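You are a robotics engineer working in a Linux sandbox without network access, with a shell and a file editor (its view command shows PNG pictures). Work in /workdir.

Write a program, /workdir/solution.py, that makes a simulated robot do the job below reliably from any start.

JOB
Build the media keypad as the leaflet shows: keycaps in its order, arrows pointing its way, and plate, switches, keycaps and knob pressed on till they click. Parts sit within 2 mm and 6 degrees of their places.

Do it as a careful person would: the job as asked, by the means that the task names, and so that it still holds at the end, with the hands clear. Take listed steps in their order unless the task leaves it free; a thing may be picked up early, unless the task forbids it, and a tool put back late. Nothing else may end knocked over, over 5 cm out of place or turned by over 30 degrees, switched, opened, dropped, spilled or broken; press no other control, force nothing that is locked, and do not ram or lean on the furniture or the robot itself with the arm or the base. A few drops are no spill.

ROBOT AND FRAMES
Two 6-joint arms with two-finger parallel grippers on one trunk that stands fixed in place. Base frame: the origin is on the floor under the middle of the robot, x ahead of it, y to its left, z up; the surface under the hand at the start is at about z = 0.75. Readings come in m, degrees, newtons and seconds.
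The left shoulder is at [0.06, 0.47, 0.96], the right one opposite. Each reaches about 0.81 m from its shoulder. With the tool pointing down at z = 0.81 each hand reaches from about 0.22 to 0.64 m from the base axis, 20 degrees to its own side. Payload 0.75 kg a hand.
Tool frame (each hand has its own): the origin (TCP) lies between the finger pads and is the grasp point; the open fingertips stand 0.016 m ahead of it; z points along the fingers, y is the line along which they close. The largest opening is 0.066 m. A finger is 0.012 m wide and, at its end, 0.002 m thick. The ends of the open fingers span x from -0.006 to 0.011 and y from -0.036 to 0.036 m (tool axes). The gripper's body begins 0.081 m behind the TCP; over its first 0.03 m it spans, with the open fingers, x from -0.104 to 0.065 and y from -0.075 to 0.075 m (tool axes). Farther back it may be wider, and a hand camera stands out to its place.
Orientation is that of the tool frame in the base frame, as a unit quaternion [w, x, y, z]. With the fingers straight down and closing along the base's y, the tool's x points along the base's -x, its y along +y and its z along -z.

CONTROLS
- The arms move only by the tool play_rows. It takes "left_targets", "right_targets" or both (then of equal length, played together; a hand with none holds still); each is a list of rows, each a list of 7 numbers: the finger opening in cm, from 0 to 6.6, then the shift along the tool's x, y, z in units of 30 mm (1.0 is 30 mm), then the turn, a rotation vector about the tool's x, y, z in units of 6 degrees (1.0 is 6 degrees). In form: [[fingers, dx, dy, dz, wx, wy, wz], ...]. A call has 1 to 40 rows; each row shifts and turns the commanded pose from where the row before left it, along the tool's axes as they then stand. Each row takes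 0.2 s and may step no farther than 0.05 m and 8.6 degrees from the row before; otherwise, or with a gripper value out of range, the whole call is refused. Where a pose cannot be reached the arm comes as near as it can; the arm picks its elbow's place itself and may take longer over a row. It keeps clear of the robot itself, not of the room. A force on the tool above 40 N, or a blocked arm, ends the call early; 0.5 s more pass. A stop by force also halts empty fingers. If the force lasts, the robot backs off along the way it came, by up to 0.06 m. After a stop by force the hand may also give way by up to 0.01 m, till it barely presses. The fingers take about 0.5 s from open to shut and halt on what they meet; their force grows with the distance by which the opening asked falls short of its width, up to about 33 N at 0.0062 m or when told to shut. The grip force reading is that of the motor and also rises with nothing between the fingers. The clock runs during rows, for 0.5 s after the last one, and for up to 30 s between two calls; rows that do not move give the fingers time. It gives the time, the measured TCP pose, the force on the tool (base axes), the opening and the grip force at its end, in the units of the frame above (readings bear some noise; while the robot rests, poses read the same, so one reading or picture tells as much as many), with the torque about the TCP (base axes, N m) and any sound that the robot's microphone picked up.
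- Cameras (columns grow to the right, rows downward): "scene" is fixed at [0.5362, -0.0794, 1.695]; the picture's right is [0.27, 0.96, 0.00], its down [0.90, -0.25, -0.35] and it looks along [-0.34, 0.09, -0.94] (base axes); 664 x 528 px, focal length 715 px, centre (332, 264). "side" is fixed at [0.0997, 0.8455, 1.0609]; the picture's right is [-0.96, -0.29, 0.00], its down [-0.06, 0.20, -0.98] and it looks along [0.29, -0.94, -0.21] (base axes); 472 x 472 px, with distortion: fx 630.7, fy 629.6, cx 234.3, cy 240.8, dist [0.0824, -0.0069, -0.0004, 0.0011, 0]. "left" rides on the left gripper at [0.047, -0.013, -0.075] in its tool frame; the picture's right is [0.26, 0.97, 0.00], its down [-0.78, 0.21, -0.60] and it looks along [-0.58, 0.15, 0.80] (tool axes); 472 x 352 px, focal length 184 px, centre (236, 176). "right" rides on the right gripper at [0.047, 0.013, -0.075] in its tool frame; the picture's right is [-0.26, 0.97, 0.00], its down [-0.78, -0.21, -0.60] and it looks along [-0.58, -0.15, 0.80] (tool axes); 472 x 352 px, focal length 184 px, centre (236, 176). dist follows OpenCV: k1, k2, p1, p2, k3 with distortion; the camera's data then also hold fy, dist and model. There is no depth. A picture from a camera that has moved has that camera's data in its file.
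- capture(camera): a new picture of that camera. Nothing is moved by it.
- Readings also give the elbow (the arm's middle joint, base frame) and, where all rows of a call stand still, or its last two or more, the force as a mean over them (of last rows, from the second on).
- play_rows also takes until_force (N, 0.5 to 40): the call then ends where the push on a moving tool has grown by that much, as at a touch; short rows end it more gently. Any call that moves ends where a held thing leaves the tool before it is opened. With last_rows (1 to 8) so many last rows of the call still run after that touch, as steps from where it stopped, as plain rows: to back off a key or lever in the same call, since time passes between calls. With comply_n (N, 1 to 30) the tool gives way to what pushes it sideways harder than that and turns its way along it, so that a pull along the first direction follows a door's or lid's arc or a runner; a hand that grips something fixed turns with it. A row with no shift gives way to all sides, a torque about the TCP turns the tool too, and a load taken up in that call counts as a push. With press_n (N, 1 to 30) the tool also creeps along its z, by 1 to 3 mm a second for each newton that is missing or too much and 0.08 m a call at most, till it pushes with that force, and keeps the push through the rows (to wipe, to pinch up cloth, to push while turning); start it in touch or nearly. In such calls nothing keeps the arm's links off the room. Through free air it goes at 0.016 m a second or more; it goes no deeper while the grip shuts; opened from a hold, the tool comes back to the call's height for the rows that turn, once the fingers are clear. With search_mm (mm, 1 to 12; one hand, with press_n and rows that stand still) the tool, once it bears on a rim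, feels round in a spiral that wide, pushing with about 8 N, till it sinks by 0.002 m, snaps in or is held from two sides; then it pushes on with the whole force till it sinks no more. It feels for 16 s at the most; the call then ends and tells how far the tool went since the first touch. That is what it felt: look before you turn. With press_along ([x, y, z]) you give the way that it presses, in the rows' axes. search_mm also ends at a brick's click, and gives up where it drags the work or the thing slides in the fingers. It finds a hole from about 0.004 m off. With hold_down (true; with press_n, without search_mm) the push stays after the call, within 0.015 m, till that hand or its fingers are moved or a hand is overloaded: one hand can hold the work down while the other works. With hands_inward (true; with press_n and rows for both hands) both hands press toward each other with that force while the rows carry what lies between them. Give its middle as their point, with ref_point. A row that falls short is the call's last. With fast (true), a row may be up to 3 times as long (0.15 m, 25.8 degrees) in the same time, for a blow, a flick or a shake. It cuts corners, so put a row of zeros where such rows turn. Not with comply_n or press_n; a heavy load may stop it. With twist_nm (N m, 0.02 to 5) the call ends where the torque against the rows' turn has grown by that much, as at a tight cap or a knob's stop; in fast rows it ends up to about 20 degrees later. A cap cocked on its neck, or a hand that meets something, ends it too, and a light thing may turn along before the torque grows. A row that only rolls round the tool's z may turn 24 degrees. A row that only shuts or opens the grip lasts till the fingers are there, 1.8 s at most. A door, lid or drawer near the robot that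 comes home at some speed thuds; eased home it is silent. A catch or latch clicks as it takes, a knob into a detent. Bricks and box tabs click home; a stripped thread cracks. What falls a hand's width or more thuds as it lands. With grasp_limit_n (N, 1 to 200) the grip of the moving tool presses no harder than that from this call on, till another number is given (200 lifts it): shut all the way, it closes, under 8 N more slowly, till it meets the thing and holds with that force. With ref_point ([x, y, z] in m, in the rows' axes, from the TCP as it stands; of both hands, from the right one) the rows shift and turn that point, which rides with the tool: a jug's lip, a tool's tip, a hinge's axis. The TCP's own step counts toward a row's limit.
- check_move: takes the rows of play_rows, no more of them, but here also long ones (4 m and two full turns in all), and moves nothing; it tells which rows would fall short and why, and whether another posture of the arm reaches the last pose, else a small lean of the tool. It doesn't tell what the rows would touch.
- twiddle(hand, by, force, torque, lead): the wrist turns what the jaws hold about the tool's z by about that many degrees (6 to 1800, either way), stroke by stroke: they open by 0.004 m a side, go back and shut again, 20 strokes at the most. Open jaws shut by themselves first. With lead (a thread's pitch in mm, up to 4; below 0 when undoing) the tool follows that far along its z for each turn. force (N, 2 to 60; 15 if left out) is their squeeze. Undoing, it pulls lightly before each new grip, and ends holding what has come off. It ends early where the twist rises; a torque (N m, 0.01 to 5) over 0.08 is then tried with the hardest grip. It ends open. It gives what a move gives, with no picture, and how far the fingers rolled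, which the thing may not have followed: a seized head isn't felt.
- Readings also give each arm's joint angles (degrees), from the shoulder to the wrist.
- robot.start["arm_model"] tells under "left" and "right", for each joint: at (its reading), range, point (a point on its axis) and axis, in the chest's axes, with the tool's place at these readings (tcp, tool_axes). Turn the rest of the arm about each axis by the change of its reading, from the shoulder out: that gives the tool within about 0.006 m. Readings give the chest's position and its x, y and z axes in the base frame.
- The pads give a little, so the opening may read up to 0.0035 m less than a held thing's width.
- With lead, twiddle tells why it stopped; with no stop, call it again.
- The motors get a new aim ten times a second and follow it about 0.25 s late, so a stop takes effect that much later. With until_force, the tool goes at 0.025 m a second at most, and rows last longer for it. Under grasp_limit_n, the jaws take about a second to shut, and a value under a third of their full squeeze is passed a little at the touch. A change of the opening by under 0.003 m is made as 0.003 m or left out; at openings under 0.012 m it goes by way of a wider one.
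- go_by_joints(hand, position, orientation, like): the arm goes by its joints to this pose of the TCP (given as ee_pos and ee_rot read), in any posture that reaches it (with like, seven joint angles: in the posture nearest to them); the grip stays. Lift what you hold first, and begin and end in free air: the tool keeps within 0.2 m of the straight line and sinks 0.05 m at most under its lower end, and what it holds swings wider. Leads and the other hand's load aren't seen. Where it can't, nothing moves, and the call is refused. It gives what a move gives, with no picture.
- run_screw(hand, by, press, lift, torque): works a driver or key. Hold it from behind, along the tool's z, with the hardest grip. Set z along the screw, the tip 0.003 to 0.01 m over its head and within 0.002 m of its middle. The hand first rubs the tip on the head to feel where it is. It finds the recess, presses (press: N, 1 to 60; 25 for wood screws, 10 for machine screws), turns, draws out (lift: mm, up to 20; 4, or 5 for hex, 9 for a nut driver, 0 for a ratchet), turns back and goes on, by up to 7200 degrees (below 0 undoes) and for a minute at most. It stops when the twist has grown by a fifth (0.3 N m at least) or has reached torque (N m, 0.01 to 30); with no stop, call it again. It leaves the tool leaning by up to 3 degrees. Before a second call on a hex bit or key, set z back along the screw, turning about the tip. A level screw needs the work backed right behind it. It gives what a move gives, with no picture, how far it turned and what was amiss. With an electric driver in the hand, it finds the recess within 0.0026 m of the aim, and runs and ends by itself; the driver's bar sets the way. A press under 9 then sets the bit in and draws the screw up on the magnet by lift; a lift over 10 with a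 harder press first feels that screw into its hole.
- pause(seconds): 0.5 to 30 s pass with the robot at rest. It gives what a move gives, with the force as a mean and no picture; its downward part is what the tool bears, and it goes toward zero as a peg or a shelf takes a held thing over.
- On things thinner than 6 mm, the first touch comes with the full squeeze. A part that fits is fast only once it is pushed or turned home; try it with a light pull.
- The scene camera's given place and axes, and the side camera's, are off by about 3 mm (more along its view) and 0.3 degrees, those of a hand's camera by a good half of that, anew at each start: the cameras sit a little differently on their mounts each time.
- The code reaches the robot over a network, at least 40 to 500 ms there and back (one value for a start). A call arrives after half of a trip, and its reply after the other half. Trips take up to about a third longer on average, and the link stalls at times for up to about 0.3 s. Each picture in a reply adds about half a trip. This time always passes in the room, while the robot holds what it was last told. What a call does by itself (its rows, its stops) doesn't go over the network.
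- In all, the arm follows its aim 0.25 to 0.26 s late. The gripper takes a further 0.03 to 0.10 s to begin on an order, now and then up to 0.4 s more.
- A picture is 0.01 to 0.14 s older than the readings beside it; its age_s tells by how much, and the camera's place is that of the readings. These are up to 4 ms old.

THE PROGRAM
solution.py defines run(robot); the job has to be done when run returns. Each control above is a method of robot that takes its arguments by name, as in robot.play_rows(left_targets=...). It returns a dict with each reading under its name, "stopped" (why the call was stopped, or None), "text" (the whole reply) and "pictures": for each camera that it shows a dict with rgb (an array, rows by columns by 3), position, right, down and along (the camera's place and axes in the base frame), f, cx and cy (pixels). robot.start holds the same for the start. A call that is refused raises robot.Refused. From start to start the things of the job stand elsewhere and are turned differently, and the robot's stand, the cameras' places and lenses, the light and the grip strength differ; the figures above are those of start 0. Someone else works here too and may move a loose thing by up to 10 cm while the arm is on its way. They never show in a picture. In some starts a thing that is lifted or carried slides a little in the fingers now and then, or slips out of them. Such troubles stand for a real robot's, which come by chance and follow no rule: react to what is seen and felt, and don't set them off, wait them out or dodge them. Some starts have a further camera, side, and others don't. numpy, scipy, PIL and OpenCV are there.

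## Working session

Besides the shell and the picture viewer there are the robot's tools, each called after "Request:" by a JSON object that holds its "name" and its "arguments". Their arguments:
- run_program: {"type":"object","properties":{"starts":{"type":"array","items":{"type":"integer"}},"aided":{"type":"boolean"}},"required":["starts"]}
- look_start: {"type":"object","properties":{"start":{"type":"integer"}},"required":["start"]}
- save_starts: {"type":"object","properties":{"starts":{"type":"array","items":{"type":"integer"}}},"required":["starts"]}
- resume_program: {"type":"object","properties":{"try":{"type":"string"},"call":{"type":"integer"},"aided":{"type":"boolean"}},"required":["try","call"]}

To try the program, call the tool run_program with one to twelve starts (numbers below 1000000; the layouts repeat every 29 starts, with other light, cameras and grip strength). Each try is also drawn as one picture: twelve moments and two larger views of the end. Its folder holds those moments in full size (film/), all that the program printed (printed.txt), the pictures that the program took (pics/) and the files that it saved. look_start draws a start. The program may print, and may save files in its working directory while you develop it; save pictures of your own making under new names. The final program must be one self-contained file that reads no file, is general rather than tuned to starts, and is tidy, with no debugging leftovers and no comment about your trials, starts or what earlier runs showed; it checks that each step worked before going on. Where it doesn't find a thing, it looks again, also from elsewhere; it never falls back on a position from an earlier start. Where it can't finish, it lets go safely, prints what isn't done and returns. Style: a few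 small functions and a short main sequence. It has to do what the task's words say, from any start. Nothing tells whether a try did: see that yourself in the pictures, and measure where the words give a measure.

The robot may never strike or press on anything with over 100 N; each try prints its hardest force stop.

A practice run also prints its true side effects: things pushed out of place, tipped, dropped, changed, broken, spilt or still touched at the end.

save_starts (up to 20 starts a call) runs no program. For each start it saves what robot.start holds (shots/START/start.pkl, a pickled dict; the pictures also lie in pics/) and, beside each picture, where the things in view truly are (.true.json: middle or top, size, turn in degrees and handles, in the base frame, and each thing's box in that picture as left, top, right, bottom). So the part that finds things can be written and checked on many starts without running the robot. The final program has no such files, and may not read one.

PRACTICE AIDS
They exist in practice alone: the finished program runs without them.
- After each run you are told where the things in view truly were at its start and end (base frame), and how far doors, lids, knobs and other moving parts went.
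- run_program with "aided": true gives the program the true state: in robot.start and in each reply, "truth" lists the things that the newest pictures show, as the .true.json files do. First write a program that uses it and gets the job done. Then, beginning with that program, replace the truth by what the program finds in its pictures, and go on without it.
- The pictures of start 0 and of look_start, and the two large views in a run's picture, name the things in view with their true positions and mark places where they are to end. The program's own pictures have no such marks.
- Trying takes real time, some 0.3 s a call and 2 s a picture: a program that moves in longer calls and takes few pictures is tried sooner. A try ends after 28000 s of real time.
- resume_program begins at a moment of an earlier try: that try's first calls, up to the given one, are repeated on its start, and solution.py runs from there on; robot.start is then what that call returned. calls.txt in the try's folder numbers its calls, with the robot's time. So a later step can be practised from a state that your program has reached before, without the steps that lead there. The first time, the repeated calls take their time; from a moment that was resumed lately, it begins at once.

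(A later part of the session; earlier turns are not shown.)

Request:
{"name": "run_program", "arguments": {"starts": [442,443,444,445,446,447,448,449,450,451,452,453], "aided": true}}

```text
start 442: the program ran to its end; ended at 1586 s after 1132 calls; force stops 1, the hardest at 44 N; side effects: none; picture: runs/082_start442/film.png
truly, at the start (base frame, m): keypad case middle [0.435, 0.08, 0.774], turned 15.0 degrees; keypad circuit board middle [0.485, 0.255, 0.779], turned -90.0 degrees; switch plate middle [0.395, 0.255, 0.771], turned -90.0 degrees; key switch middle [0.483, 0.008, 0.768], turned 9.0 degrees; key switch middle [0.429, -0.207, 0.768], turned 143.0 degrees; key switch middle [0.476, -0.167, 0.768], turned 74.0 degrees; key switch middle [0.511, -0.041, 0.768], turned 164.0 degrees; key switch middle [0.42, -0.014, 0.768], turned 117.0 degrees; keycap middle [0.56, -0.099, 0.754], turned 0.0 degrees; keycap middle [0.46, -0.103, 0.765], turned -54.0 degrees; keycap middle [0.532, 0.009, 0.765], turned 21.0 degrees; keycap middle [0.497, -0.265, 0.754], turned -58.0 degrees; keycap middle [0.343, -0.085, 0.765], turned 69.0 degrees; knurled knob middle [0.385, -0.221, 0.769], turned 117.0 degrees; project board middle [0.44, 0.06, 0.759], turned -90.0 degrees; precision screwdriver middle [0.673, -0.221, 0.756], turned -6.0 degrees
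truly, at the end (base frame, m): keypad case middle [0.405, 0.107, 0.774], turned -133.0 degrees; keypad circuit board middle [0.405, 0.107, 0.79], turned -133.0 degrees; switch plate middle [0.405, 0.107, 0.784], turned -133.0 degrees; key switch middle [0.39, 0.091, 0.789], turned 137.0 degrees; key switch middle [0.416, 0.119, 0.789], turned 137.0 degrees; key switch middle [0.429, 0.133, 0.789], turned 137.0 degrees; key switch middle [0.403, 0.105, 0.789], turned 47.0 degrees; key switch middle [0.442, 0.147, 0.789], turned -133.0 degrees; keycap middle [0.442, 0.147, 0.797], turned -133.0 degrees; keycap middle [0.429, 0.133, 0.797], turned -133.0 degrees; keycap middle [0.416, 0.119, 0.797], turned -133.0 degrees; keycap middle [0.403, 0.105, 0.797], turned -132.0 degrees; keycap middle [0.39, 0.091, 0.797], turned 137.0 degrees; knurled knob middle [0.369, 0.069, 0.796], turned -179.0 degrees; ruler middle [0.357, 0.577, 0.751], turned -89.0 degrees; steel parts dish middle [0.471, 0.446, 0.771], turned 0.0 degrees
#329 the left arm was stopped: stopped in row 3 (left hand): the held thing left the tool; the commanded pose is now the measured one
#656 the right arm was stopped: stopped in row 34 (right hand): the force on the tool passed its limit at 44 N (the readings are from after the stop) (hand on the robot's body); the commanded pose is now the measured one
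end #1132

start 443: the program ran to its end; ended at 849 s after 607 calls; force stops 0; side effects: none; picture: runs/082_start443/film.png
truly, at the start (base frame, m): keypad case middle [0.306, 0.196, 0.774], turned -162.0 degrees; keypad circuit board middle [0.375, 0.35, 0.779], turned -90.0 degrees; switch plate middle [0.285, 0.351, 0.771], turned -90.0 degrees; key switch middle [0.406, 0.105, 0.768], turned -66.0 degrees; key switch middle [0.237, 0.072, 0.768], turned 155.0 degrees; key switch middle [0.323, 0.123, 0.768], turned -108.0 degrees; key switch middle [0.36, -0.121, 0.768], turned -45.0 degrees; key switch middle [0.43, -0.055, 0.768], turned -45.0 degrees; keycap middle [0.359, 0.053, 0.765], turned 158.0 degrees; keycap middle [0.228, -0.092, 0.765], turned -178.0 degrees; keycap middle [0.37, -0.006, 0.765], turned 89.0 degrees; keycap middle [0.411, 0.042, 0.765], turned 180.0 degrees; keycap middle [0.272, 0.126, 0.765], turned 83.0 degrees; knurled knob middle [0.265, -0.136, 0.769], turned 34.0 degrees; leaflet middle [0.568, 0.16, 0.883], turned -90.0 degrees; project board middle [0.329, 0.156, 0.759], turned -90.0 degrees
truly, at the end (base frame, m): keypad case middle [0.304, 0.198, 0.774], turned -163.0 degrees; keypad circuit board middle [0.304, 0.198, 0.79], turned 17.0 degrees; switch plate middle [0.304, 0.198, 0.784], turned 17.0 degrees; key switch middle [0.253, 0.183, 0.789], turned -73.0 degrees; key switch middle [0.326, 0.205, 0.789], turned -163.0 degrees; key switch middle [0.271, 0.188, 0.789], turned -73.0 degrees; key switch middle [0.307, 0.199, 0.789], turned -73.0 degrees; keycap middle [0.253, 0.183, 0.797], turned 16.0 degrees; keycap middle [0.271, 0.188, 0.797], turned 16.0 degrees; keycap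 middle [0.289, 0.194, 0.797], turned 17.0 degrees; keycap middle [0.307, 0.199, 0.797], turned -74.0 degrees; keycap middle [0.326, 0.205, 0.797], turned 17.0 degrees; knurled knob middle [0.354, 0.214, 0.796], turned -62.0 degrees; steel parts dish middle [0.386, 0.551, 0.771], turned 2.0 degrees; ruler middle [0.252, 0.654, 0.751], turned -90.0 degrees; power resistor middle [0.332, 0.729, 0.758], turned -83.0 degrees
end #607

start 444: the program ran to its end; ended at 1541 s after 1080 calls; force stops 1, the hardest at 41 N; side effects: none; picture: runs/082_start444/film.png
truly, at the start (base frame, m): keypad case middle [0.341, 0.114, 0.774], turned -21.0 degrees; keypad circuit board middle [0.377, 0.261, 0.779], turned -88.0 degrees; switch plate middle [0.287, 0.258, 0.771], turned -88.0 degrees; key switch middle [0.245, -0.011, 0.768], turned -48.0 degrees; key switch middle [0.348, 0.035, 0.768], turned 113.0 degrees; key switch middle [0.261, -0.062, 0.768], turned 54.0 degrees; key switch middle [0.319, -0.064, 0.768], turned 90.0 degrees; key switch middle [0.329, -0.245, 0.757], turned 7.0 degrees; keycap middle [0.322, -0.149, 0.765], turned -165.0 degrees; keycap middle [0.376, -0.202, 0.765], turned -101.0 degrees; keycap middle [0.362, -0.237, 0.761], turned 22.0 degrees; keycap middle [0.433, -0.22, 0.765], turned 176.0 degrees; keycap middle [0.439, 0.039, 0.765], turned -54.0 degrees; knurled knob middle [0.301, 0.005, 0.769], turned -46.0 degrees; project board middle [0.338, 0.064, 0.759], turned -88.0 degrees; precision screwdriver middle [0.573, -0.222, 0.756], turned -6.0 degrees
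truly, at the end (base frame, m): keypad case middle [0.34, 0.115, 0.774], turned 159.0 degrees; keypad circuit board middle [0.339, 0.116, 0.79], turned 159.0 degrees; switch plate middle [0.34, 0.115, 0.784], turned 159.0 degrees; key switch middle [0.319, 0.123, 0.789], turned 69.0 degrees; key switch middle [0.39, 0.096, 0.789], turned 69.0 degrees; key switch middle [0.337, 0.116, 0.789], turned -111.0 degrees; key switch middle [0.354, 0.11, 0.789], turned -111.0 degrees; key switch middle [0.372, 0.103, 0.789], turned -111.0 degrees; keycap middle [0.39, 0.096, 0.797], turned 159.0 degrees; keycap middle [0.372, 0.103, 0.797], turned 159.0 degrees; keycap middle [0.354, 0.11, 0.797], turned 159.0 degrees; keycap middle [0.337, 0.116, 0.797], turned 69.0 degrees; keycap middle [0.319, 0.123, 0.797], turned 70.0 degrees; knurled knob middle [0.291, 0.134, 0.796], turned -135.0 degrees; ruler middle [0.239, 0.564, 0.751], turned -90.0 degrees; steel parts dish middle [0.38, 0.46, 0.771], turned 0.0 degrees
#183 the switch did not click
end #1080

start 445: the program ran to its end; ended at 997 s after 731 calls; force stops 0; side effects: none; picture: runs/082_start445/film.png
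truly, at the start (base frame, m): keypad case middle [0.32, 0.224, 0.774], turned -4.0 degrees; keypad circuit board middle [0.385, 0.405, 0.779], turned -90.0 degrees; switch plate middle [0.295, 0.405, 0.771], turned -90.0 degrees; key switch middle [0.205, 0.303, 0.757], turned 154.0 degrees; key switch middle [0.42, 0.113, 0.768], turned 42.0 degrees; key switch middle [0.371, -0.063, 0.768], turned -171.0 degrees; key switch middle [0.32, 0.022, 0.768], turned 154.0 degrees; key switch middle [0.412, 0.012, 0.768], turned 44.0 degrees; keycap middle [0.344, 0.107, 0.765], turned -144.0 degrees; keycap middle [0.299, 0.168, 0.765], turned 63.0 degrees; keycap middle [0.336, -0.065, 0.765], turned 21.0 degrees; keycap middle [0.209, -0.053, 0.754], turned 170.0 degrees; keycap middle [0.432, 0.075, 0.765], turned 110.0 degrees; knurled knob middle [0.353, 0.152, 0.769], turned -95.0 degrees; project board middle [0.34, 0.21, 0.759], turned -90.0 degrees; steel parts dish middle [0.38, 0.61, 0.771], turned 0.0 degrees
truly, at the end (base frame, m): keypad case middle [0.319, 0.225, 0.774], turned -5.0 degrees; keypad circuit board middle [0.319, 0.225, 0.79], turned -5.0 degrees; switch plate middle [0.319, 0.225, 0.784], turned -5.0 degrees; key switch middle [0.265, 0.229, 0.789], turned -4.0 degrees; key switch middle [0.303, 0.226, 0.789], turned -94.0 degrees; key switch middle [0.322, 0.225, 0.789], turned -95.0 degrees; key switch middle [0.341, 0.223, 0.789], turned 86.0 degrees; key switch middle [0.284, 0.228, 0.789], turned -6.0 degrees; keycap middle [0.265, 0.229, 0.797], turned -5.0 degrees; keycap middle [0.284, 0.228, 0.797], turned -5.0 degrees; keycap middle [0.303, 0.226, 0.797], turned -5.0 degrees; keycap middle [0.322, 0.225, 0.797], turned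 176.0 degrees; keycap middle [0.341, 0.223, 0.797], turned 85.0 degrees; knurled knob middle [0.37, 0.221, 0.796], turned -15.0 degrees; steel parts dish middle [0.38, 0.61, 0.771], turned 0.0 degrees; ruler middle [0.253, 0.691, 0.751], turned -90.0 degrees
end #731

start 446: the program ran to its end; ended at 1271 s after 858 calls; force stops 0; side effects: none; picture: runs/082_start446/film.png
truly, at the start (base frame, m): keypad case middle [0.395, 0.11, 0.774], turned -90.0 degrees; keypad circuit board middle [0.385, 0.305, 0.779], turned -90.0 degrees; switch plate middle [0.295, 0.305, 0.771], turned -90.0 degrees; key switch middle [0.381, 0.001, 0.768], turned 171.0 degrees; key switch middle [0.345, -0.117, 0.768], turned -145.0 degrees; key switch middle [0.376, -0.158, 0.768], turned 86.0 degrees; key switch middle [0.237, -0.083, 0.768], turned 12.0 degrees; key switch middle [0.28, -0.198, 0.758], turned 12.0 degrees; keycap middle [0.307, 0.051, 0.765], turned -9.0 degrees; keycap middle [0.443, 0.02, 0.765], turned 129.0 degrees; keycap middle [0.461, 0.087, 0.754], turned -179.0 degrees; keycap middle [0.243, 0.072, 0.765], turned -136.0 degrees; keycap middle [0.328, -0.174, 0.765], turned 126.0 degrees; knurled knob middle [0.433, -0.101, 0.769], turned -124.0 degrees; project board middle [0.34, 0.11, 0.759], turned -90.0 degrees; precision screwdriver middle [0.573, -0.172, 0.756], turned -6.0 degrees
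truly, at the end (base frame, m): keypad case middle [0.392, 0.112, 0.774], turned -90.0 degrees; keypad circuit board middle [0.392, 0.113, 0.79], turned 90.0 degrees; switch plate middle [0.392, 0.112, 0.784], turned 90.0 degrees; key switch middle [0.392, 0.116, 0.789], turned -180.0 degrees; key switch middle [0.392, 0.096, 0.789], turned 180.0 degrees; key switch middle [0.392, 0.077, 0.789], turned 90.0 degrees; key switch middle [0.392, 0.135, 0.789], turned 180.0 degrees; key switch middle [0.392, 0.058, 0.789], turned 90.0 degrees; keycap middle [0.392, 0.058, 0.797], turned 89.0 degrees; keycap middle [0.392, 0.077, 0.797], turned 90.0 degrees; keycap middle [0.392, 0.096, 0.797], turned 89.0 degrees; keycap middle [0.392, 0.116, 0.797], turned -90.0 degrees; keycap middle [0.392, 0.135, 0.797], turned -180.0 degrees; knurled knob middle [0.392, 0.165, 0.796], turned 65.0 degrees; ruler middle [0.248, 0.588, 0.751], turned -91.0 degrees; steel parts dish middle [0.371, 0.501, 0.771], turned -1.0 degrees
end #858

start 447: the program ran to its end; ended at 1506 s after 966 calls; force stops 0; side effects: none; picture: runs/082_start447/film.png
truly, at the start (base frame, m): keypad case middle [0.445, 0.11, 0.774], turned -90.0 degrees; keypad circuit board middle [0.435, 0.305, 0.779], turned -90.0 degrees; switch plate middle [0.345, 0.305, 0.771], turned -90.0 degrees; key switch middle [0.372, -0.022, 0.768], turned -100.0 degrees; key switch middle [0.371, -0.141, 0.768], turned 45.0 degrees; key switch middle [0.446, -0.178, 0.768], turned 33.0 degrees; key switch middle [0.488, -0.099, 0.768], turned -137.0 degrees; key switch middle [0.379, 0.039, 0.768], turned -69.0 degrees; keycap middle [0.397, 0.074, 0.765], turned -73.0 degrees; keycap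 middle [0.511, 0.037, 0.754], turned 91.0 degrees; keycap middle [0.316, -0.164, 0.765], turned -2.0 degrees; keycap middle [0.461, 0.001, 0.765], turned -90.0 degrees; keycap middle [0.31, 0.083, 0.765], turned -105.0 degrees; knurled knob middle [0.265, -0.082, 0.76], turned 73.0 degrees; project board middle [0.39, 0.11, 0.759], turned -90.0 degrees; leaflet middle [0.618, 0.11, 0.883], turned -90.0 degrees
truly, at the end (base frame, m): keypad case middle [0.408, 0.134, 0.774], turned 15.0 degrees; keypad circuit board middle [0.408, 0.135, 0.79], turned -165.0 degrees; switch plate middle [0.408, 0.134, 0.784], turned -165.0 degrees; key switch middle [0.387, 0.129, 0.789], turned 105.0 degrees; key switch middle [0.424, 0.138, 0.789], turned -75.0 degrees; key switch middle [0.405, 0.133, 0.789], turned -166.0 degrees; key switch middle [0.461, 0.148, 0.789], turned -165.0 degrees; key switch middle [0.442, 0.143, 0.789], turned 15.0 degrees; keycap middle [0.461, 0.148, 0.797], turned -165.0 degrees; keycap middle [0.442, 0.143, 0.797], turned -166.0 degrees; keycap middle [0.424, 0.138, 0.797], turned -165.0 degrees; keycap middle [0.405, 0.133, 0.797], turned -165.0 degrees; keycap middle [0.387, 0.129, 0.797], turned 104.0 degrees; knurled knob middle [0.358, 0.122, 0.796], turned 127.0 degrees; ruler middle [0.301, 0.602, 0.751], turned -93.0 degrees; steel parts dish middle [0.423, 0.497, 0.771], turned -3.0 degrees
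end #966

start 448: the program ran to its end; ended at 1201 s after 764 calls; force stops 0; side effects: none; picture: runs/082_start448/film.png
truly, at the start (base frame, m): keypad case middle [0.391, 0.101, 0.774], turned -7.0 degrees; keypad circuit board middle [0.435, 0.255, 0.779], turned -90.0 degrees; switch plate middle [0.345, 0.255, 0.771], turned -90.0 degrees; key switch middle [0.411, -0.063, 0.768], turned -60.0 degrees; key switch middle [0.313, -0.076, 0.769], turned -88.0 degrees; key switch middle [0.44, -0.194, 0.768], turned 46.0 degrees; key switch middle [0.362, -0.022, 0.768], turned -172.0 degrees; key switch middle [0.304, -0.152, 0.768], turned 115.0 degrees; keycap middle [0.414, -0.24, 0.762], turned -156.0 degrees; keycap middle [0.295, -0.02, 0.765], turned 36.0 degrees; keycap middle [0.387, -0.172, 0.765], turned 69.0 degrees; keycap middle [0.3, -0.109, 0.765], turned 105.0 degrees; keycap middle [0.292, -0.205, 0.765], turned -72.0 degrees; knurled knob middle [0.347, -0.213, 0.769], turned 106.0 degrees; project board middle [0.39, 0.06, 0.759], turned -90.0 degrees; leaflet middle [0.618, 0.06, 0.883], turned -90.0 degrees
truly, at the end (base frame, m): keypad case middle [0.39, 0.102, 0.774], turned -6.0 degrees; keypad circuit board middle [0.39, 0.103, 0.79], turned 174.0 degrees; switch plate middle [0.39, 0.102, 0.784], turned 174.0 degrees; key switch middle [0.425, 0.099, 0.789], turned 84.0 degrees; key switch middle [0.387, 0.103, 0.789], turned 84.0 degrees; key switch middle [0.444, 0.097, 0.789], turned 174.0 degrees; key switch middle [0.406, 0.101, 0.789], turned 85.0 degrees; key switch middle [0.368, 0.105, 0.789], turned 175.0 degrees; keycap middle [0.444, 0.097, 0.797], turned 174.0 degrees; keycap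 middle [0.425, 0.099, 0.797], turned 174.0 degrees; keycap middle [0.406, 0.101, 0.797], turned 174.0 degrees; keycap middle [0.387, 0.103, 0.797], turned -95.0 degrees; keycap middle [0.368, 0.105, 0.797], turned -5.0 degrees; knurled knob middle [0.338, 0.108, 0.796], turned 62.0 degrees; ruler middle [0.308, 0.564, 0.751], turned -93.0 degrees; power resistor middle [0.381, 0.632, 0.758], turned -84.0 degrees
end #764

start 449: the program ran to its end; ended at 1040 s after 715 calls; force stops 0; side effects: none; picture: runs/082_start449/film.png
truly, at the start (base frame, m): keypad case middle [0.267, 0.228, 0.774], turned 89.0 degrees; keypad circuit board middle [0.385, 0.405, 0.779], turned -90.0 degrees; switch plate middle [0.295, 0.405, 0.771], turned -90.0 degrees; key switch middle [0.315, -0.035, 0.768], turned 6.0 degrees; key switch middle [0.422, 0.007, 0.768], turned -104.0 degrees; key switch middle [0.459, 0.072, 0.757], turned -99.0 degrees; key switch middle [0.343, -0.083, 0.768], turned -35.0 degrees; key switch middle [0.22, 0.01, 0.758], turned 115.0 degrees; keycap middle [0.286, -0.114, 0.754], turned -90.0 degrees; keycap middle [0.313, 0.02, 0.765], turned 168.0 degrees; keycap middle [0.244, -0.046, 0.765], turned -13.0 degrees; keycap middle [0.438, -0.063, 0.765], turned 152.0 degrees; keycap middle [0.379, -0.077, 0.765], turned 63.0 degrees; knurled knob middle [0.365, -0.009, 0.769], turned 141.0 degrees; project board middle [0.34, 0.21, 0.759], turned -90.0 degrees; leaflet middle [0.568, 0.21, 0.883], turned -90.0 degrees
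truly, at the end (base frame, m): keypad case middle [0.263, 0.231, 0.774], turned 90.0 degrees; keypad circuit board middle [0.263, 0.232, 0.79], turned -90.0 degrees; switch plate middle [0.263, 0.231, 0.784], turned -90.0 degrees; key switch middle [0.263, 0.247, 0.789], turned 90.0 degrees; key switch middle [0.263, 0.209, 0.789], turned 0.0 degrees; key switch middle [0.263, 0.266, 0.789], turned 0.0 degrees; key switch middle [0.263, 0.228, 0.789], turned -90.0 degrees; keycap middle [0.264, 0.285, 0.797], turned -90.0 degrees; keycap middle [0.263, 0.266, 0.797], turned -90.0 degrees; keycap middle [0.263, 0.247, 0.797], turned -90.0 degrees; keycap middle [0.263, 0.228, 0.797], turned 180.0 degrees; keycap middle [0.263, 0.209, 0.797], turned -179.0 degrees; knurled knob middle [0.263, 0.18, 0.796], turned 159.0 degrees; steel parts dish middle [0.38, 0.61, 0.771], turned 0.0 degrees; ruler middle [0.251, 0.696, 0.751], turned -90.0 degrees; power resistor middle [0.324, 0.8, 0.758], turned -84.0 degrees
end #715

start 450: the program ran to its end; ended at 1214 s after 653 calls; force stops 0; side effects: none; picture: runs/082_start450/film.png
truly, at the start (base frame, m): keypad case middle [0.382, 0.248, 0.774], turned 168.0 degrees; keypad circuit board middle [0.435, 0.405, 0.779], turned -90.0 degrees; switch plate middle [0.345, 0.405, 0.771], turned -90.0 degrees; key switch middle [0.304, -0.057, 0.768], turned 123.0 degrees; key switch middle [0.297, 0.087, 0.768], turned -36.0 degrees; key switch middle [0.514, 0.181, 0.757], turned 57.0 degrees; key switch middle [0.358, -0.11, 0.757], turned 10.0 degrees; key switch middle [0.358, 0.017, 0.768], turned -174.0 degrees; keycap middle [0.299, 0.175, 0.765], turned 139.0 degrees; keycap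 middle [0.491, 0.108, 0.765], turned 97.0 degrees; keycap middle [0.419, 0.118, 0.765], turned -67.0 degrees; keycap middle [0.418, 0.081, 0.765], turned -87.0 degrees; keycap middle [0.432, 0.032, 0.765], turned 171.0 degrees; knurled knob middle [0.461, -0.066, 0.769], turned -177.0 degrees; project board middle [0.39, 0.21, 0.759], turned -90.0 degrees; leaflet middle [0.618, 0.21, 0.883], turned -90.0 degrees
truly, at the end (base frame, m): keypad case middle [0.379, 0.25, 0.774], turned 168.0 degrees; keypad circuit board middle [0.378, 0.25, 0.79], turned -12.0 degrees; switch plate middle [0.379, 0.25, 0.784], turned -12.0 degrees; key switch middle [0.382, 0.249, 0.789], turned 78.0 degrees; key switch middle [0.4, 0.245, 0.789], turned -102.0 degrees; key switch middle [0.344, 0.257, 0.789], turned -103.0 degrees; key switch middle [0.326, 0.262, 0.789], turned 78.0 degrees; key switch middle [0.363, 0.253, 0.789], turned -12.0 degrees; keycap middle [0.326, 0.262, 0.797], turned -13.0 degrees; keycap middle [0.344, 0.257, 0.797], turned -11.0 degrees; keycap middle [0.363, 0.253, 0.797], turned -12.0 degrees; keycap middle [0.382, 0.249, 0.797], turned 169.0 degrees; keycap middle [0.4, 0.245, 0.797], turned -12.0 degrees; knurled knob middle [0.429, 0.239, 0.796], turned 12.0 degrees; steel parts dish middle [0.43, 0.61, 0.771], turned 0.0 degrees; ruler middle [0.288, 0.702, 0.751], turned -89.0 degrees
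end #653

start 451: the program ran to its end; ended at 3938 s after 2601 calls; force stops 0; side effects: kp switch4 on the floor; picture: runs/082_start451/film.png
truly, at the start (base frame, m): keypad case middle [0.276, 0.177, 0.774], turned -105.0 degrees; keypad circuit board middle [0.385, 0.355, 0.779], turned -90.0 degrees; switch plate middle [0.295, 0.355, 0.771], turned -90.0 degrees; key switch middle [0.246, 0.062, 0.768], turned 28.0 degrees; key switch middle [0.36, 0.104, 0.768], turned -97.0 degrees; key switch middle [0.318, -0.109, 0.768], turned 114.0 degrees; key switch middle [0.347, -0.005, 0.768], turned -83.0 degrees; key switch middle [0.24, 0.016, 0.768], turned -35.0 degrees; keycap middle [0.334, -0.057, 0.765], turned -163.0 degrees; keycap middle [0.238, -0.036, 0.765], turned 19.0 degrees; keycap middle [0.403, -0.145, 0.754], turned 180.0 degrees; keycap middle [0.428, 0.079, 0.765], turned -66.0 degrees; keycap middle [0.381, -0.033, 0.765], turned 63.0 degrees; knurled knob middle [0.244, -0.119, 0.769], turned -175.0 degrees; precision screwdriver middle [0.573, -0.121, 0.756], turned -6.0 degrees; precision screwdriver middle [0.583, -0.154, 0.756], turned 3.0 degrees
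truly, at the end (base frame, m): keypad case middle [0.278, 0.184, 0.774], turned -90.0 degrees; keypad circuit board middle [0.278, 0.184, 0.79], turned -90.0 degrees; switch plate middle [0.278, 0.184, 0.784], turned -90.0 degrees; key switch middle [0.278, 0.219, 0.789], turned -90.0 degrees; key switch middle [0.278, 0.238, 0.789], turned -90.0 degrees; key switch middle [0.318, -0.109, 0.768], turned 114.0 degrees; key switch middle [0.347, -0.005, 0.768], turned -83.0 degrees; key switch middle [-0.479, -0.641, 0.007], turned -87.0 degrees; keycap middle [0.334, -0.057, 0.765], turned -163.0 degrees; keycap middle [0.238, -0.036, 0.765], turned 19.0 degrees; keycap middle [0.403, -0.145, 0.754], turned 180.0 degrees; keycap middle [0.428, 0.079, 0.765], turned -66.0 degrees; keycap middle [0.381, -0.033, 0.765], turned 63.0 degrees; knurled knob middle [0.244, -0.119, 0.769], turned -175.0 degrees; steel parts dish middle [0.373, 0.549, 0.771], turned -4.0 degrees; ruler middle [0.241, 0.645, 0.751], turned -91.0 degrees
#249 the left arm was stopped: stopped in row 2 (left hand): the held thing left the tool; the commanded pose is now the measured one
#1963 a switch is missing
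GAVE UP enough
end #2601

start 452: the program ran to its end; ended at 1389 s after 937 calls; force stops 0; side effects: none; picture: runs/082_start452/film.png
truly, at the start (base frame, m): keypad case middle [0.376, 0.121, 0.774], turned 5.0 degrees; keypad circuit board middle [0.423, 0.26, 0.779], turned -89.0 degrees; switch plate middle [0.333, 0.258, 0.771], turned -89.0 degrees; key switch middle [0.3, -0.131, 0.768], turned -90.0 degrees; key switch middle [0.473, 0.032, 0.768], turned 35.0 degrees; key switch middle [0.313, 0.035, 0.768], turned -15.0 degrees; key switch middle [0.374, -0.013, 0.768], turned 18.0 degrees; key switch middle [0.319, -0.215, 0.768], turned 14.0 degrees; keycap middle [0.386, -0.224, 0.765], turned 72.0 degrees; keycap middle [0.505, -0.196, 0.754], turned -169.0 degrees; keycap middle [0.441, -0.255, 0.754], turned -160.0 degrees; keycap middle [0.428, 0.025, 0.765], turned 16.0 degrees; keycap middle [0.473, -0.225, 0.765], turned -16.0 degrees; knurled knob middle [0.506, -0.111, 0.76], turned -88.0 degrees; project board middle [0.382, 0.064, 0.759], turned -89.0 degrees; leaflet middle [0.618, 0.06, 0.883], turned -90.0 degrees
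truly, at the end (base frame, m): keypad case middle [0.375, 0.123, 0.774], turned 6.0 degrees; keypad circuit board middle [0.375, 0.123, 0.79], turned -174.0 degrees; switch plate middle [0.375, 0.123, 0.784], turned -174.0 degrees; key switch middle [0.391, 0.125, 0.789], turned -85.0 degrees; key switch middle [0.372, 0.123, 0.789], turned 96.0 degrees; key switch middle [0.429, 0.128, 0.789], turned 95.0 degrees; key switch middle [0.41, 0.127, 0.789], turned 6.0 degrees; key switch middle [0.353, 0.121, 0.789], turned -175.0 degrees; keycap middle [0.429, 0.128, 0.797], turned -174.0 degrees; keycap middle [0.41, 0.127, 0.797], turned -174.0 degrees; keycap middle [0.391, 0.125, 0.797], turned -174.0 degrees; keycap middle [0.372, 0.123, 0.797], turned -84.0 degrees; keycap middle [0.353, 0.121, 0.797], turned -173.0 degrees; knurled knob middle [0.323, 0.118, 0.796], turned -42.0 degrees; ruler middle [0.29, 0.562, 0.751], turned -91.0 degrees; steel parts dish middle [0.44, 0.454, 0.771], turned 2.0 degrees
#627 the yellow keycap is not in the left hand as it should be
end #937

start 453: the program ran to its end; ended at 1113 s after 810 calls; force stops 0; side effects: none; picture: runs/082_start453/film.png
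truly, at the start (base frame, m): keypad case middle [0.279, 0.146, 0.774], turned 45.0 degrees; keypad circuit board middle [0.385, 0.355, 0.779], turned -90.0 degrees; switch plate middle [0.295, 0.355, 0.771], turned -90.0 degrees; key switch middle [0.292, -0.113, 0.768], turned -111.0 degrees; key switch middle [0.46, -0.004, 0.757], turned 104.0 degrees; key switch middle [0.385, 0.026, 0.768], turned -178.0 degrees; key switch middle [0.355, -0.059, 0.768], turned -132.0 degrees; key switch middle [0.456, -0.138, 0.757], turned 136.0 degrees; keycap middle [0.413, -0.071, 0.765], turned -136.0 degrees; keycap middle [0.437, 0.132, 0.765], turned -124.0 degrees; keycap middle [0.436, 0.08, 0.765], turned -7.0 degrees; keycap middle [0.396, -0.162, 0.754], turned -34.0 degrees; keycap middle [0.313, -0.055, 0.765], turned 1.0 degrees; knurled knob middle [0.25, -0.101, 0.769], turned -112.0 degrees; leaflet middle [0.568, 0.16, 0.883], turned -90.0 degrees; project board middle [0.34, 0.16, 0.759], turned -90.0 degrees
truly, at the end (base frame, m): keypad case middle [0.275, 0.151, 0.774], turned 45.0 degrees; keypad circuit board middle [0.275, 0.151, 0.79], turned -135.0 degrees; switch plate middle [0.275, 0.151, 0.784], turned -135.0 degrees; key switch middle [0.259, 0.136, 0.789], turned 45.0 degrees; key switch middle [0.286, 0.163, 0.789], turned -135.0 degrees; key switch middle [0.272, 0.149, 0.789], turned -45.0 degrees; key switch middle [0.299, 0.176, 0.789], turned 45.0 degrees; key switch middle [0.313, 0.19, 0.789], turned 135.0 degrees; keycap middle [0.313, 0.19, 0.797], turned -136.0 degrees; keycap middle [0.299, 0.176, 0.797], turned -136.0 degrees; keycap middle [0.286, 0.163, 0.797], turned -134.0 degrees; keycap middle [0.272, 0.149,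 0.797], turned -135.0 degrees; keycap middle [0.259, 0.136, 0.797], turned -134.0 degrees; knurled knob middle [0.238, 0.115, 0.796], turned 101.0 degrees; ruler middle [0.241, 0.628, 0.751], turned -89.0 degrees; steel parts dish middle [0.376, 0.556, 0.771], turned -3.0 degrees
end #810
```

```bash
cd /workdir; grep -n "" runs/082_start451/out.txt | awk -F: '1' | grep -v "choose_big" | sed -n '/insert #2[0-4]/,/recover #2/p' | tail -42 | cut -c1-190; echo; grep -B22 -A6 "robot's body" runs/082_start442/out.txt | head -50 | cut -c1-190
```

```text
171:  > insert #248 t321 
172:   !! 249 ['heard: thud'] stopped in row 2 (left hand): the held thing left the tool; the commanded pose is now the measured one [-4.2, 10.9, 1.2]
173:   TROUBLE the left arm was stopped: stopped in row 2 (left hand): the held thing left the tool; the commanded pose is now the measured one
174: > recover #249 t322 

    look_at_seat pic85 q0.67 [0.0 0.2 0.1 0.0 -0.0 -0.2]
    seen [ 0.06 -0.41  1.11] hold 7.1
   < has_entered True
   !! 631 ['heard: snap'] None [3.4, -3.6, 7.8]
   push 14 [-0.1 0.0 1.1 0.3 -0.0 -0.0] F [ 3.4 -3.6  7.8]
   push 0 [-0.1 1.3 1.0 -0.3 0.1 -0.1] F [-6.3  7.4 -5.8]
 > fit_small #634 t864  blue keycap -54.100
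  > inspect #634 t864  Thing(None [563. -99. 756.])
   pic87 blue k 0.71 T179 | blue k 0.71 T179 | blue k 0.60 T0 | blue k 0.59 T0 | blue k 0.57 T99
  < Thing(blue keycap [ 565. -100.  755.] T179) True
  > choose_grasp #644 t879  Thing(blue keycap [ 565. -100.  755.] T179) 0
  < choose_grasp right [0.0 5.0 -11.1 23.5 -23.5 87.8] 3.084
  > pick_up #644 t879  right Thing(blue keycap [ 565. -100.  755.] T179)
   reach_for pic88 q0.42 [0.2 -0.8 0.0 -0.8 0.1 1.7]
   settle 3 [-0.5 -0.4 -0.7 -0.1 0.1 -0.1]
   slide [-0.5 -0.1 -0.2 -0.0 0.1 -0.2] F [-11.9  -8.9   4.6]
   width 0.0171
   measure_held pic89 q0.34 [-0.0 -0.5 -0.4 -1.1 0.4 -0.2]
   measure_held pic89 q0.36 [-0.2 -0.0 -0.3 0.4 -1.0 -0.3]
   measure_held pic89 q0.36 [-0.0 0.2 -0.3 -1.0 -0.4 -0.3]
   measure_held pic89 q0.36 [0.2 0.0 -0.3 -0.4 1.0 -0.3]
  > set_down #655 t897  right
   !! 656 [] stopped in row 34 (right hand): the force on the tool passed its limit at 44 N (the readings are from after the stop) (hand on the robot's body); the commanded pose is now the m
   TROUBLE the right arm was stopped: stopped in row 34 (right hand): the force on the tool passed its limit at 44 N (the readings are from after the stop) (hand on the robot's body); the co
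 > recover #656 t905 
  > free_hands #656 t905 
   > set_down #658 t908  right
    settle 2 [-0.3 0.3 0.7 -0.1 -0.1 -0.3]
    slide [-0.2 -0.7 -1.8 0.1 0.1 -0.0] F [-6.9 -6.9  9.5]
   < set_down Thing(blue keycap [ 371. -162.  770.])
  > survey #666 t921 
   !! 670 ["right hand out of reach, approached as far as the arm can: row 1 (row 1: the arm would meet the robot's body; short by 0.04 m and 2.0 degrees)"] None [0.9, 0.1, 1.9]
  < survey 
 > fit_small #673 t928  blue keycap -54.100
  > inspect #673 t928  Thing(None [ 372. -161.  767.])
   pic92 blue k 0.69 T179 | blue k 0.68 T179 | blue k 0.65 T125 | blue k 0.63 T98 | blue k 0.62 T99
  < Thing(blue keycap [ 372. -160.  770.] T126) True
  > choose_grasp #680 t936  Thing(blue keycap [ 372. -160.  770.] T126) 0
```

```bash
cd /workdir; cat src/e_room.py src/j_plan.py
```

```text
# ---------------------------------------------------------------- keeping clear of things

MARGINS = np.array([-2, 0, 1, 2, 3, 5, 8, 12])
LEAFLET_LEAN = 27 * DEG


def along_outline(outline, spacing):
    return np.vstack([np.linspace(a, b, int(np.linalg.norm(b - a) / spacing) + 1, endpoint=False)
                      for a, b in zip(outline, np.roll(outline, -1, 0))])


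def hand_points(width):
    """Points all over a hand whose fingers stand `width` apart; those of its body lie a little outside it."""
    layers = []
    for z in (16, 12, 8, 4, 0, -7, -14, -22, -31, -40, -60):
        back, front, thick = [np.interp(z, (-40, -20, 16), sizes) for sizes in ((-22, -14, -1.5), (31, 16, 8.5), (31, 18, 2))]
        layers += [(oblong(front - back, thick, (front + back) / 2, side * (width / MM + thick) / 2), z, 9 - z / 2)
                   for side in (-1, 1)]
    for outline, levels in ((oblong(58, 158), (-77, -102)), (oblong(28, 56, 55), (-66, -92)),
                            (oblong(60, 70, -78), (-91, -138)), (disc(100, corners=12), (-130, -170, -220))):
        layers += [(outline, z, 16) for z in levels]
    return np.vstack([at_height(along_outline(outline, max(spacing, 5)), z) for outline, z, spacing in layers])


class Relief:
    """How high things stand around the board, with their outlines widened by each of MARGINS (mm)."""

    ORIGIN = np.array([450, 600])

    def __init__(self, board, leaflet, blocks):
        self.to_board = inv(board)
        x, y = np.meshgrid(np.arange(-450, 600) * MM, np.arange(-600, 400) * MM)
        (ax, ay, _, a), (bx, by, _, b) = (inv(leaflet) @ board)[:2]
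        behind, beside = bx * x + by * y + b, abs(ax * x + ay * y + a)
        height = (TABLE_Z + (beside < 0.215) * np.clip(behind / np.tan(LEAFLET_LEAN), 0, 0.27)).astype(np.float32)
        for pose, outline, top in blocks:
            cover = np.zeros(height.shape, np.uint8)
            cv2.fillConvexPoly(cover, self.cells(carry(pose, at_height(outline, 0))), 1)
            np.maximum(height, pose[2, 3] + top * MM, out=height, where=cover > 0)
        self.heights = {margin: (cv2.dilate if margin > 0 else cv2.erode)(height, cv2.getStructuringElement(
            cv2.MORPH_ELLIPSE if margin < 5 else cv2.MORPH_RECT, (2 * abs(margin) + 1,) * 2)) for margin in MARGINS}

    def cells(self, points):
        return (carry(self.to_board, points)[..., :2] / MM + self.ORIGIN + 0.5).astype(np.int32)

    def tops(self, points, margins):
        column, row = np.moveaxis(self.cells(points).clip(0, [1049, 999]), -1, 0)
        return [self.heights[margin].take(row * 1050 + column) for margin in margins]

    def room(self, points):
        """The widest margin that each set of points keeps, or -9 where it runs into something."""
        return np.r_[-9, MARGINS][sum((points[..., 2] > top).all(-1) for top in self.tops(points, MARGINS))]


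def travel(arm, goal, relief):
    """Takes the hand and what it holds to the goal, as low as is safe."""
    points, routes = hand_points(arm.grip), []
    if arm.part:
        points = np.vstack([hand_points(arm.width), carry(arm.held, arm.part.corners)])
    for rise, pull in ((0, 0), (15, 0), (35, 0), (35, 40), (70, 20), (70, 90), (120, 60), (120, 150)):
        lifted = [shift(rise * MM * Z + pull * MM * unit(arm.shoulder - pose[:3, 3])) @ pose for pose in (arm.pose, goal)]
        stops = np.clip([arm.joints, *arm.joints_for(np.array(lifted + [goal]))], LOWEST, HIGHEST)
        path = np.vstack([np.linspace(a, b, count) for a, b, count in zip(stops, stops[1:], (5, 30, 5))])
        rooms = [relief.room(carry(arm.true_pose(path), points) - sag * MM * Z) for sag in (2, 12)]
        routes.append((np.sum((12 - np.array(rooms)) ** 2 * [[4], [1]]) + rise + pull, rise, stops))
    _, rise, stops = min(routes, key=lambda route: route[0])
    arm.play(arm.aim_for(stops[1 if rise else 3:]))
    arm.swing(stops[-1])                # rows add up small errors, and this clears them


# ---------------------------------------------------------------- choosing grasps

APPROACH = 30               # mm along the fingers
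REGRASP = 10                # the cost of setting a part down and taking it anew
YAWS, LEANS, SLANTS = np.arange(0, 360, 30), np.arange(-50, 51, 5), np.arange(0, 360, 5)


def gripping(height, slant=0.0, depth=0.0, x=0.0):
    """The tool's pose in a part's frame, its tips `depth` past the point at this height."""
    return pointing_down(np.array([x, 0, height]) * MM, 0, slant) @ shift(depth * MM * Z - FINGERTIP)


def opening(kind):
    return (kind.width + 8) * MM


def strain(arm, poses):
    """How awkward these poses are for the arm; infinite where it cannot come and go."""
    q = np.array([arm.joints_for(each) for each in (poses, backed(poses, APPROACH), raised(poses, 25))])
    slack = np.minimum(q - LOWEST, HIGHEST - q).min(0) / DEG
    cost = np.exp(-slack.clip(0) / [2, 2, 11, 10, 5, 4]) @ [4, 4, 16, 4, 4, 4] + 8 * (1 + poses[..., 2, 2])
    for failure in arm.shunned:
        cost += 12 * (abs(poses - failure) < [0.4, 0.4, 0.4, 12 * MM]).all((-2, -1))
    return np.where((slack > 0).all(-1) & (poses[..., 2, 2] < -0.5), cost, np.inf)


def effort(arm, poses, relief, width):
    """The strain of these poses, plus a cost for how near the hand comes to other things."""
    cost = strain(arm, poses)
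    room = relief.room(carry(poses[cost < np.inf], hand_points(width)))
    cost[cost < np.inf] += np.where(room < -2, np.inf, 16 * np.exp(-room / 2))
    return cost


def free_spots(bench, relief):
    """Clear places on the mat, spread out from where both hands reach."""
    points = carry(bench.board, at_height(np.mgrid[-270:271:6, -78:79:6].reshape(2, -1).T, 0))
    room = relief.room(points[:, None] + at_height(np.vstack([disc(26, corners=16), disc(12, corners=6)]), 1))
    order = np.argsort(abs(points[:, 1]) + abs(points[:, 0] - 0.33) / 2 - room * 0.01)
    spots = []
    for point in points[order][room[order] >= 5]:
        if all(gap(point, spot) > 25 * MM for spot in spots):
            spots.append(point)
    return shift(spots[:30])


def wall_spots(bench, relief):
    spots = bench.board @ WALL_SPOTS
    return spots[relief.room(carry(spots, at_height(np.mgrid[-16:1:4, -12:13:4].reshape(2, -1).T, -7))) >= 2]


class Regrasps:
    """The cheapest ways of getting a held part upright into the left hand by setting it down and taking it anew.

    A grasp's slant is the angle between the fingers and the part's own down, about the line along which they close.
    """

    def __init__(self, bench, kind, relief):
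        free = free_spots(bench, relief)
        self.spots = np.concatenate([free, wall_spots(bench, relief)]) if PROPPED in kind.rests else free
        poses = self.spots[:, None, None] @ about(Z, YAWS * DEG)[:, None] @ gripping(4.5, LEANS * DEG)
        self.efforts = np.array([effort(arm, poses, relief, opening(kind)) for arm in bench.arms])     # arm, spot, yaw, lean
        straight = np.max([np.roll(self.efforts[0, :, :, len(LEANS) // 2], 3 * i, 1) for i in range(4)], 0)
        at_wall = (np.arange(len(self.spots)) >= len(free))[:, None]
        self.holding = np.full((2, len(SLANTS)), np.inf)                                              # arm, slant
        for _ in range(5):
            self.letting_go = np.full((len(SLANTS), *straight.shape), np.inf)                          # tilt, spot, yaw
            for rest in kind.rests:
                taking = [(self.efforts + self.holding[:, None, None, np.round((LEANS - tilt) / 5).astype(int) % 72]).min((0, 3))
                          for tilt in (rest, -rest)]
                lying_so = np.minimum(taking[0], np.roll(taking[1], 6, 1))
                if rest in (0, 180):
                    lying_so = np.minimum(lying_so, np.roll(lying_so, 3, 1))
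                if rest == 0:
                    lying_so = np.minimum(lying_so, straight)
                lying_so = np.where(at_wall & (YAWS == 0) if rest == PROPPED else ~at_wall, lying_so, np.inf)
                for tilt, cost in ((rest, lying_so), (-rest, np.roll(lying_so, 6, 1))):
                    topple = (wrap(SLANTS - tilt, 360) / (8 if rest else 17)) ** 4
                    self.letting_go = np.minimum(self.letting_go, REGRASP + cost + topple[:, None, None])
            self.holding = np.array([[self.placings(hand, slant).min() for slant in SLANTS] for hand in (0, 1)])

    def placings(self, hand, slant):
        """The whole cost by spot, yaw and lean at which this hand may set the part down."""
        return self.efforts[hand] + np.moveaxis(self.letting_go[np.round((LEANS - slant) / 5).astype(int) % 72], 0, -1)

    def best_placing(self, hand, slant):
        costs = self.placings(hand, slant)
        spot, yaw, lean = np.unravel_index(np.argmin(costs), costs.shape)
        return self.spots[spot] @ pointing_down(0 * Z, YAWS[yaw] * DEG, LEANS[lean] * DEG)


def choose_grasp(bench, thing, seat, reluctance):
    """The arm and grasp with which best to take the part, and that grasp's effort; `reluctance` weighs against regrasps."""
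    kind, relief = thing.kind, bench.relief(without=thing)
    turns = about(Z, np.linspace(0, 2 * np.pi, max(4, kind.turns), endpoint=False))
    fitting = strain(bench.left, seat @ HALF_TURNS @ gripping(kind.hold)).clip(0, 999)
    grasps = turns @ gripping(kind.hold)
    costs = effort(bench.left, thing.pose @ grasps, relief, opening(kind))
    costs += [fitting[0], np.inf, fitting[1], np.inf] if kind.turns == 1 else fitting.min()
    options = [(costs - fitting.min(), bench.left, grasps)]
    if options[0][0].min() > REGRASP + reluctance:
        for arm, onward in zip(bench.arms, Regrasps(bench, kind, relief).holding):
            for x, height, fault in [(0, 4.5, 0), (0, 7.8, 8)] + [(-4, 4.5, 4), (4, 4.5, 4)] * (kind is not KNOB):
                grasps = turns[:, None] @ gripping(kind.middle, SLANTS * DEG, max(kind.middle - height, -0.8), x)
                costs = effort(arm, thing.pose @ grasps, relief, opening(kind)) + onward + fault + reluctance
                options.append((costs.ravel(), arm, grasps.reshape(-1, 4, 4)))
    costs, arm, grasps = min(options, key=lambda option: option[0].min())
    grasp = grasps[np.argmin(costs)]
    return arm, grasp, effort(arm, thing.pose @ grasp[None], relief, opening(kind))[0] if costs.min() < np.inf else np.inf


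def choose_any_grasp(bench, thing):
    """Like `choose_grasp`, for a hemmed-in part that may be taken by any two sides or corners; also gives the opening."""
    relief, corners, options = bench.relief(without=thing), carry(thing.pose, thing.kind.corners), []
    low = corners[:, 2].min()
    for spin in about(Z, np.arange(0, 360, 10) * DEG):
        tools = shift([*thing.point[:2], low]) @ spin @ gripping(max(4.5, (thing.point[2] - low) / MM - 2), LEANS * DEG)
        width = 2 * abs((corners - thing.point) @ spin[:3, 1]).max() + 6 * MM
        for arm in bench.arms:
            costs = effort(arm, tools, relief, width) + (width - opening(thing.kind)) / (2 * MM)
            options.append((arm, inv(thing.pose) @ tools[np.argmin(costs)], costs.min(), width))
    return min(options, key=lambda option: option[2])


def seated_tools(bench, seat):
    """The poses at which the left hand, with its fingers across the keypad, has the part that it holds in the seat."""
    arm = bench.left
    tools = seat @ about(Z, np.linspace(0, 2 * np.pi, arm.part.turns, endpoint=False)) @ inv(arm.held)
    across = abs(tools[:, 1, 1])
    return bench.keypad.pose @ tools[(across > max(0.95, across.max() - 1e-3)) & (tools[:, 2, 2] < -0.95)]
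```

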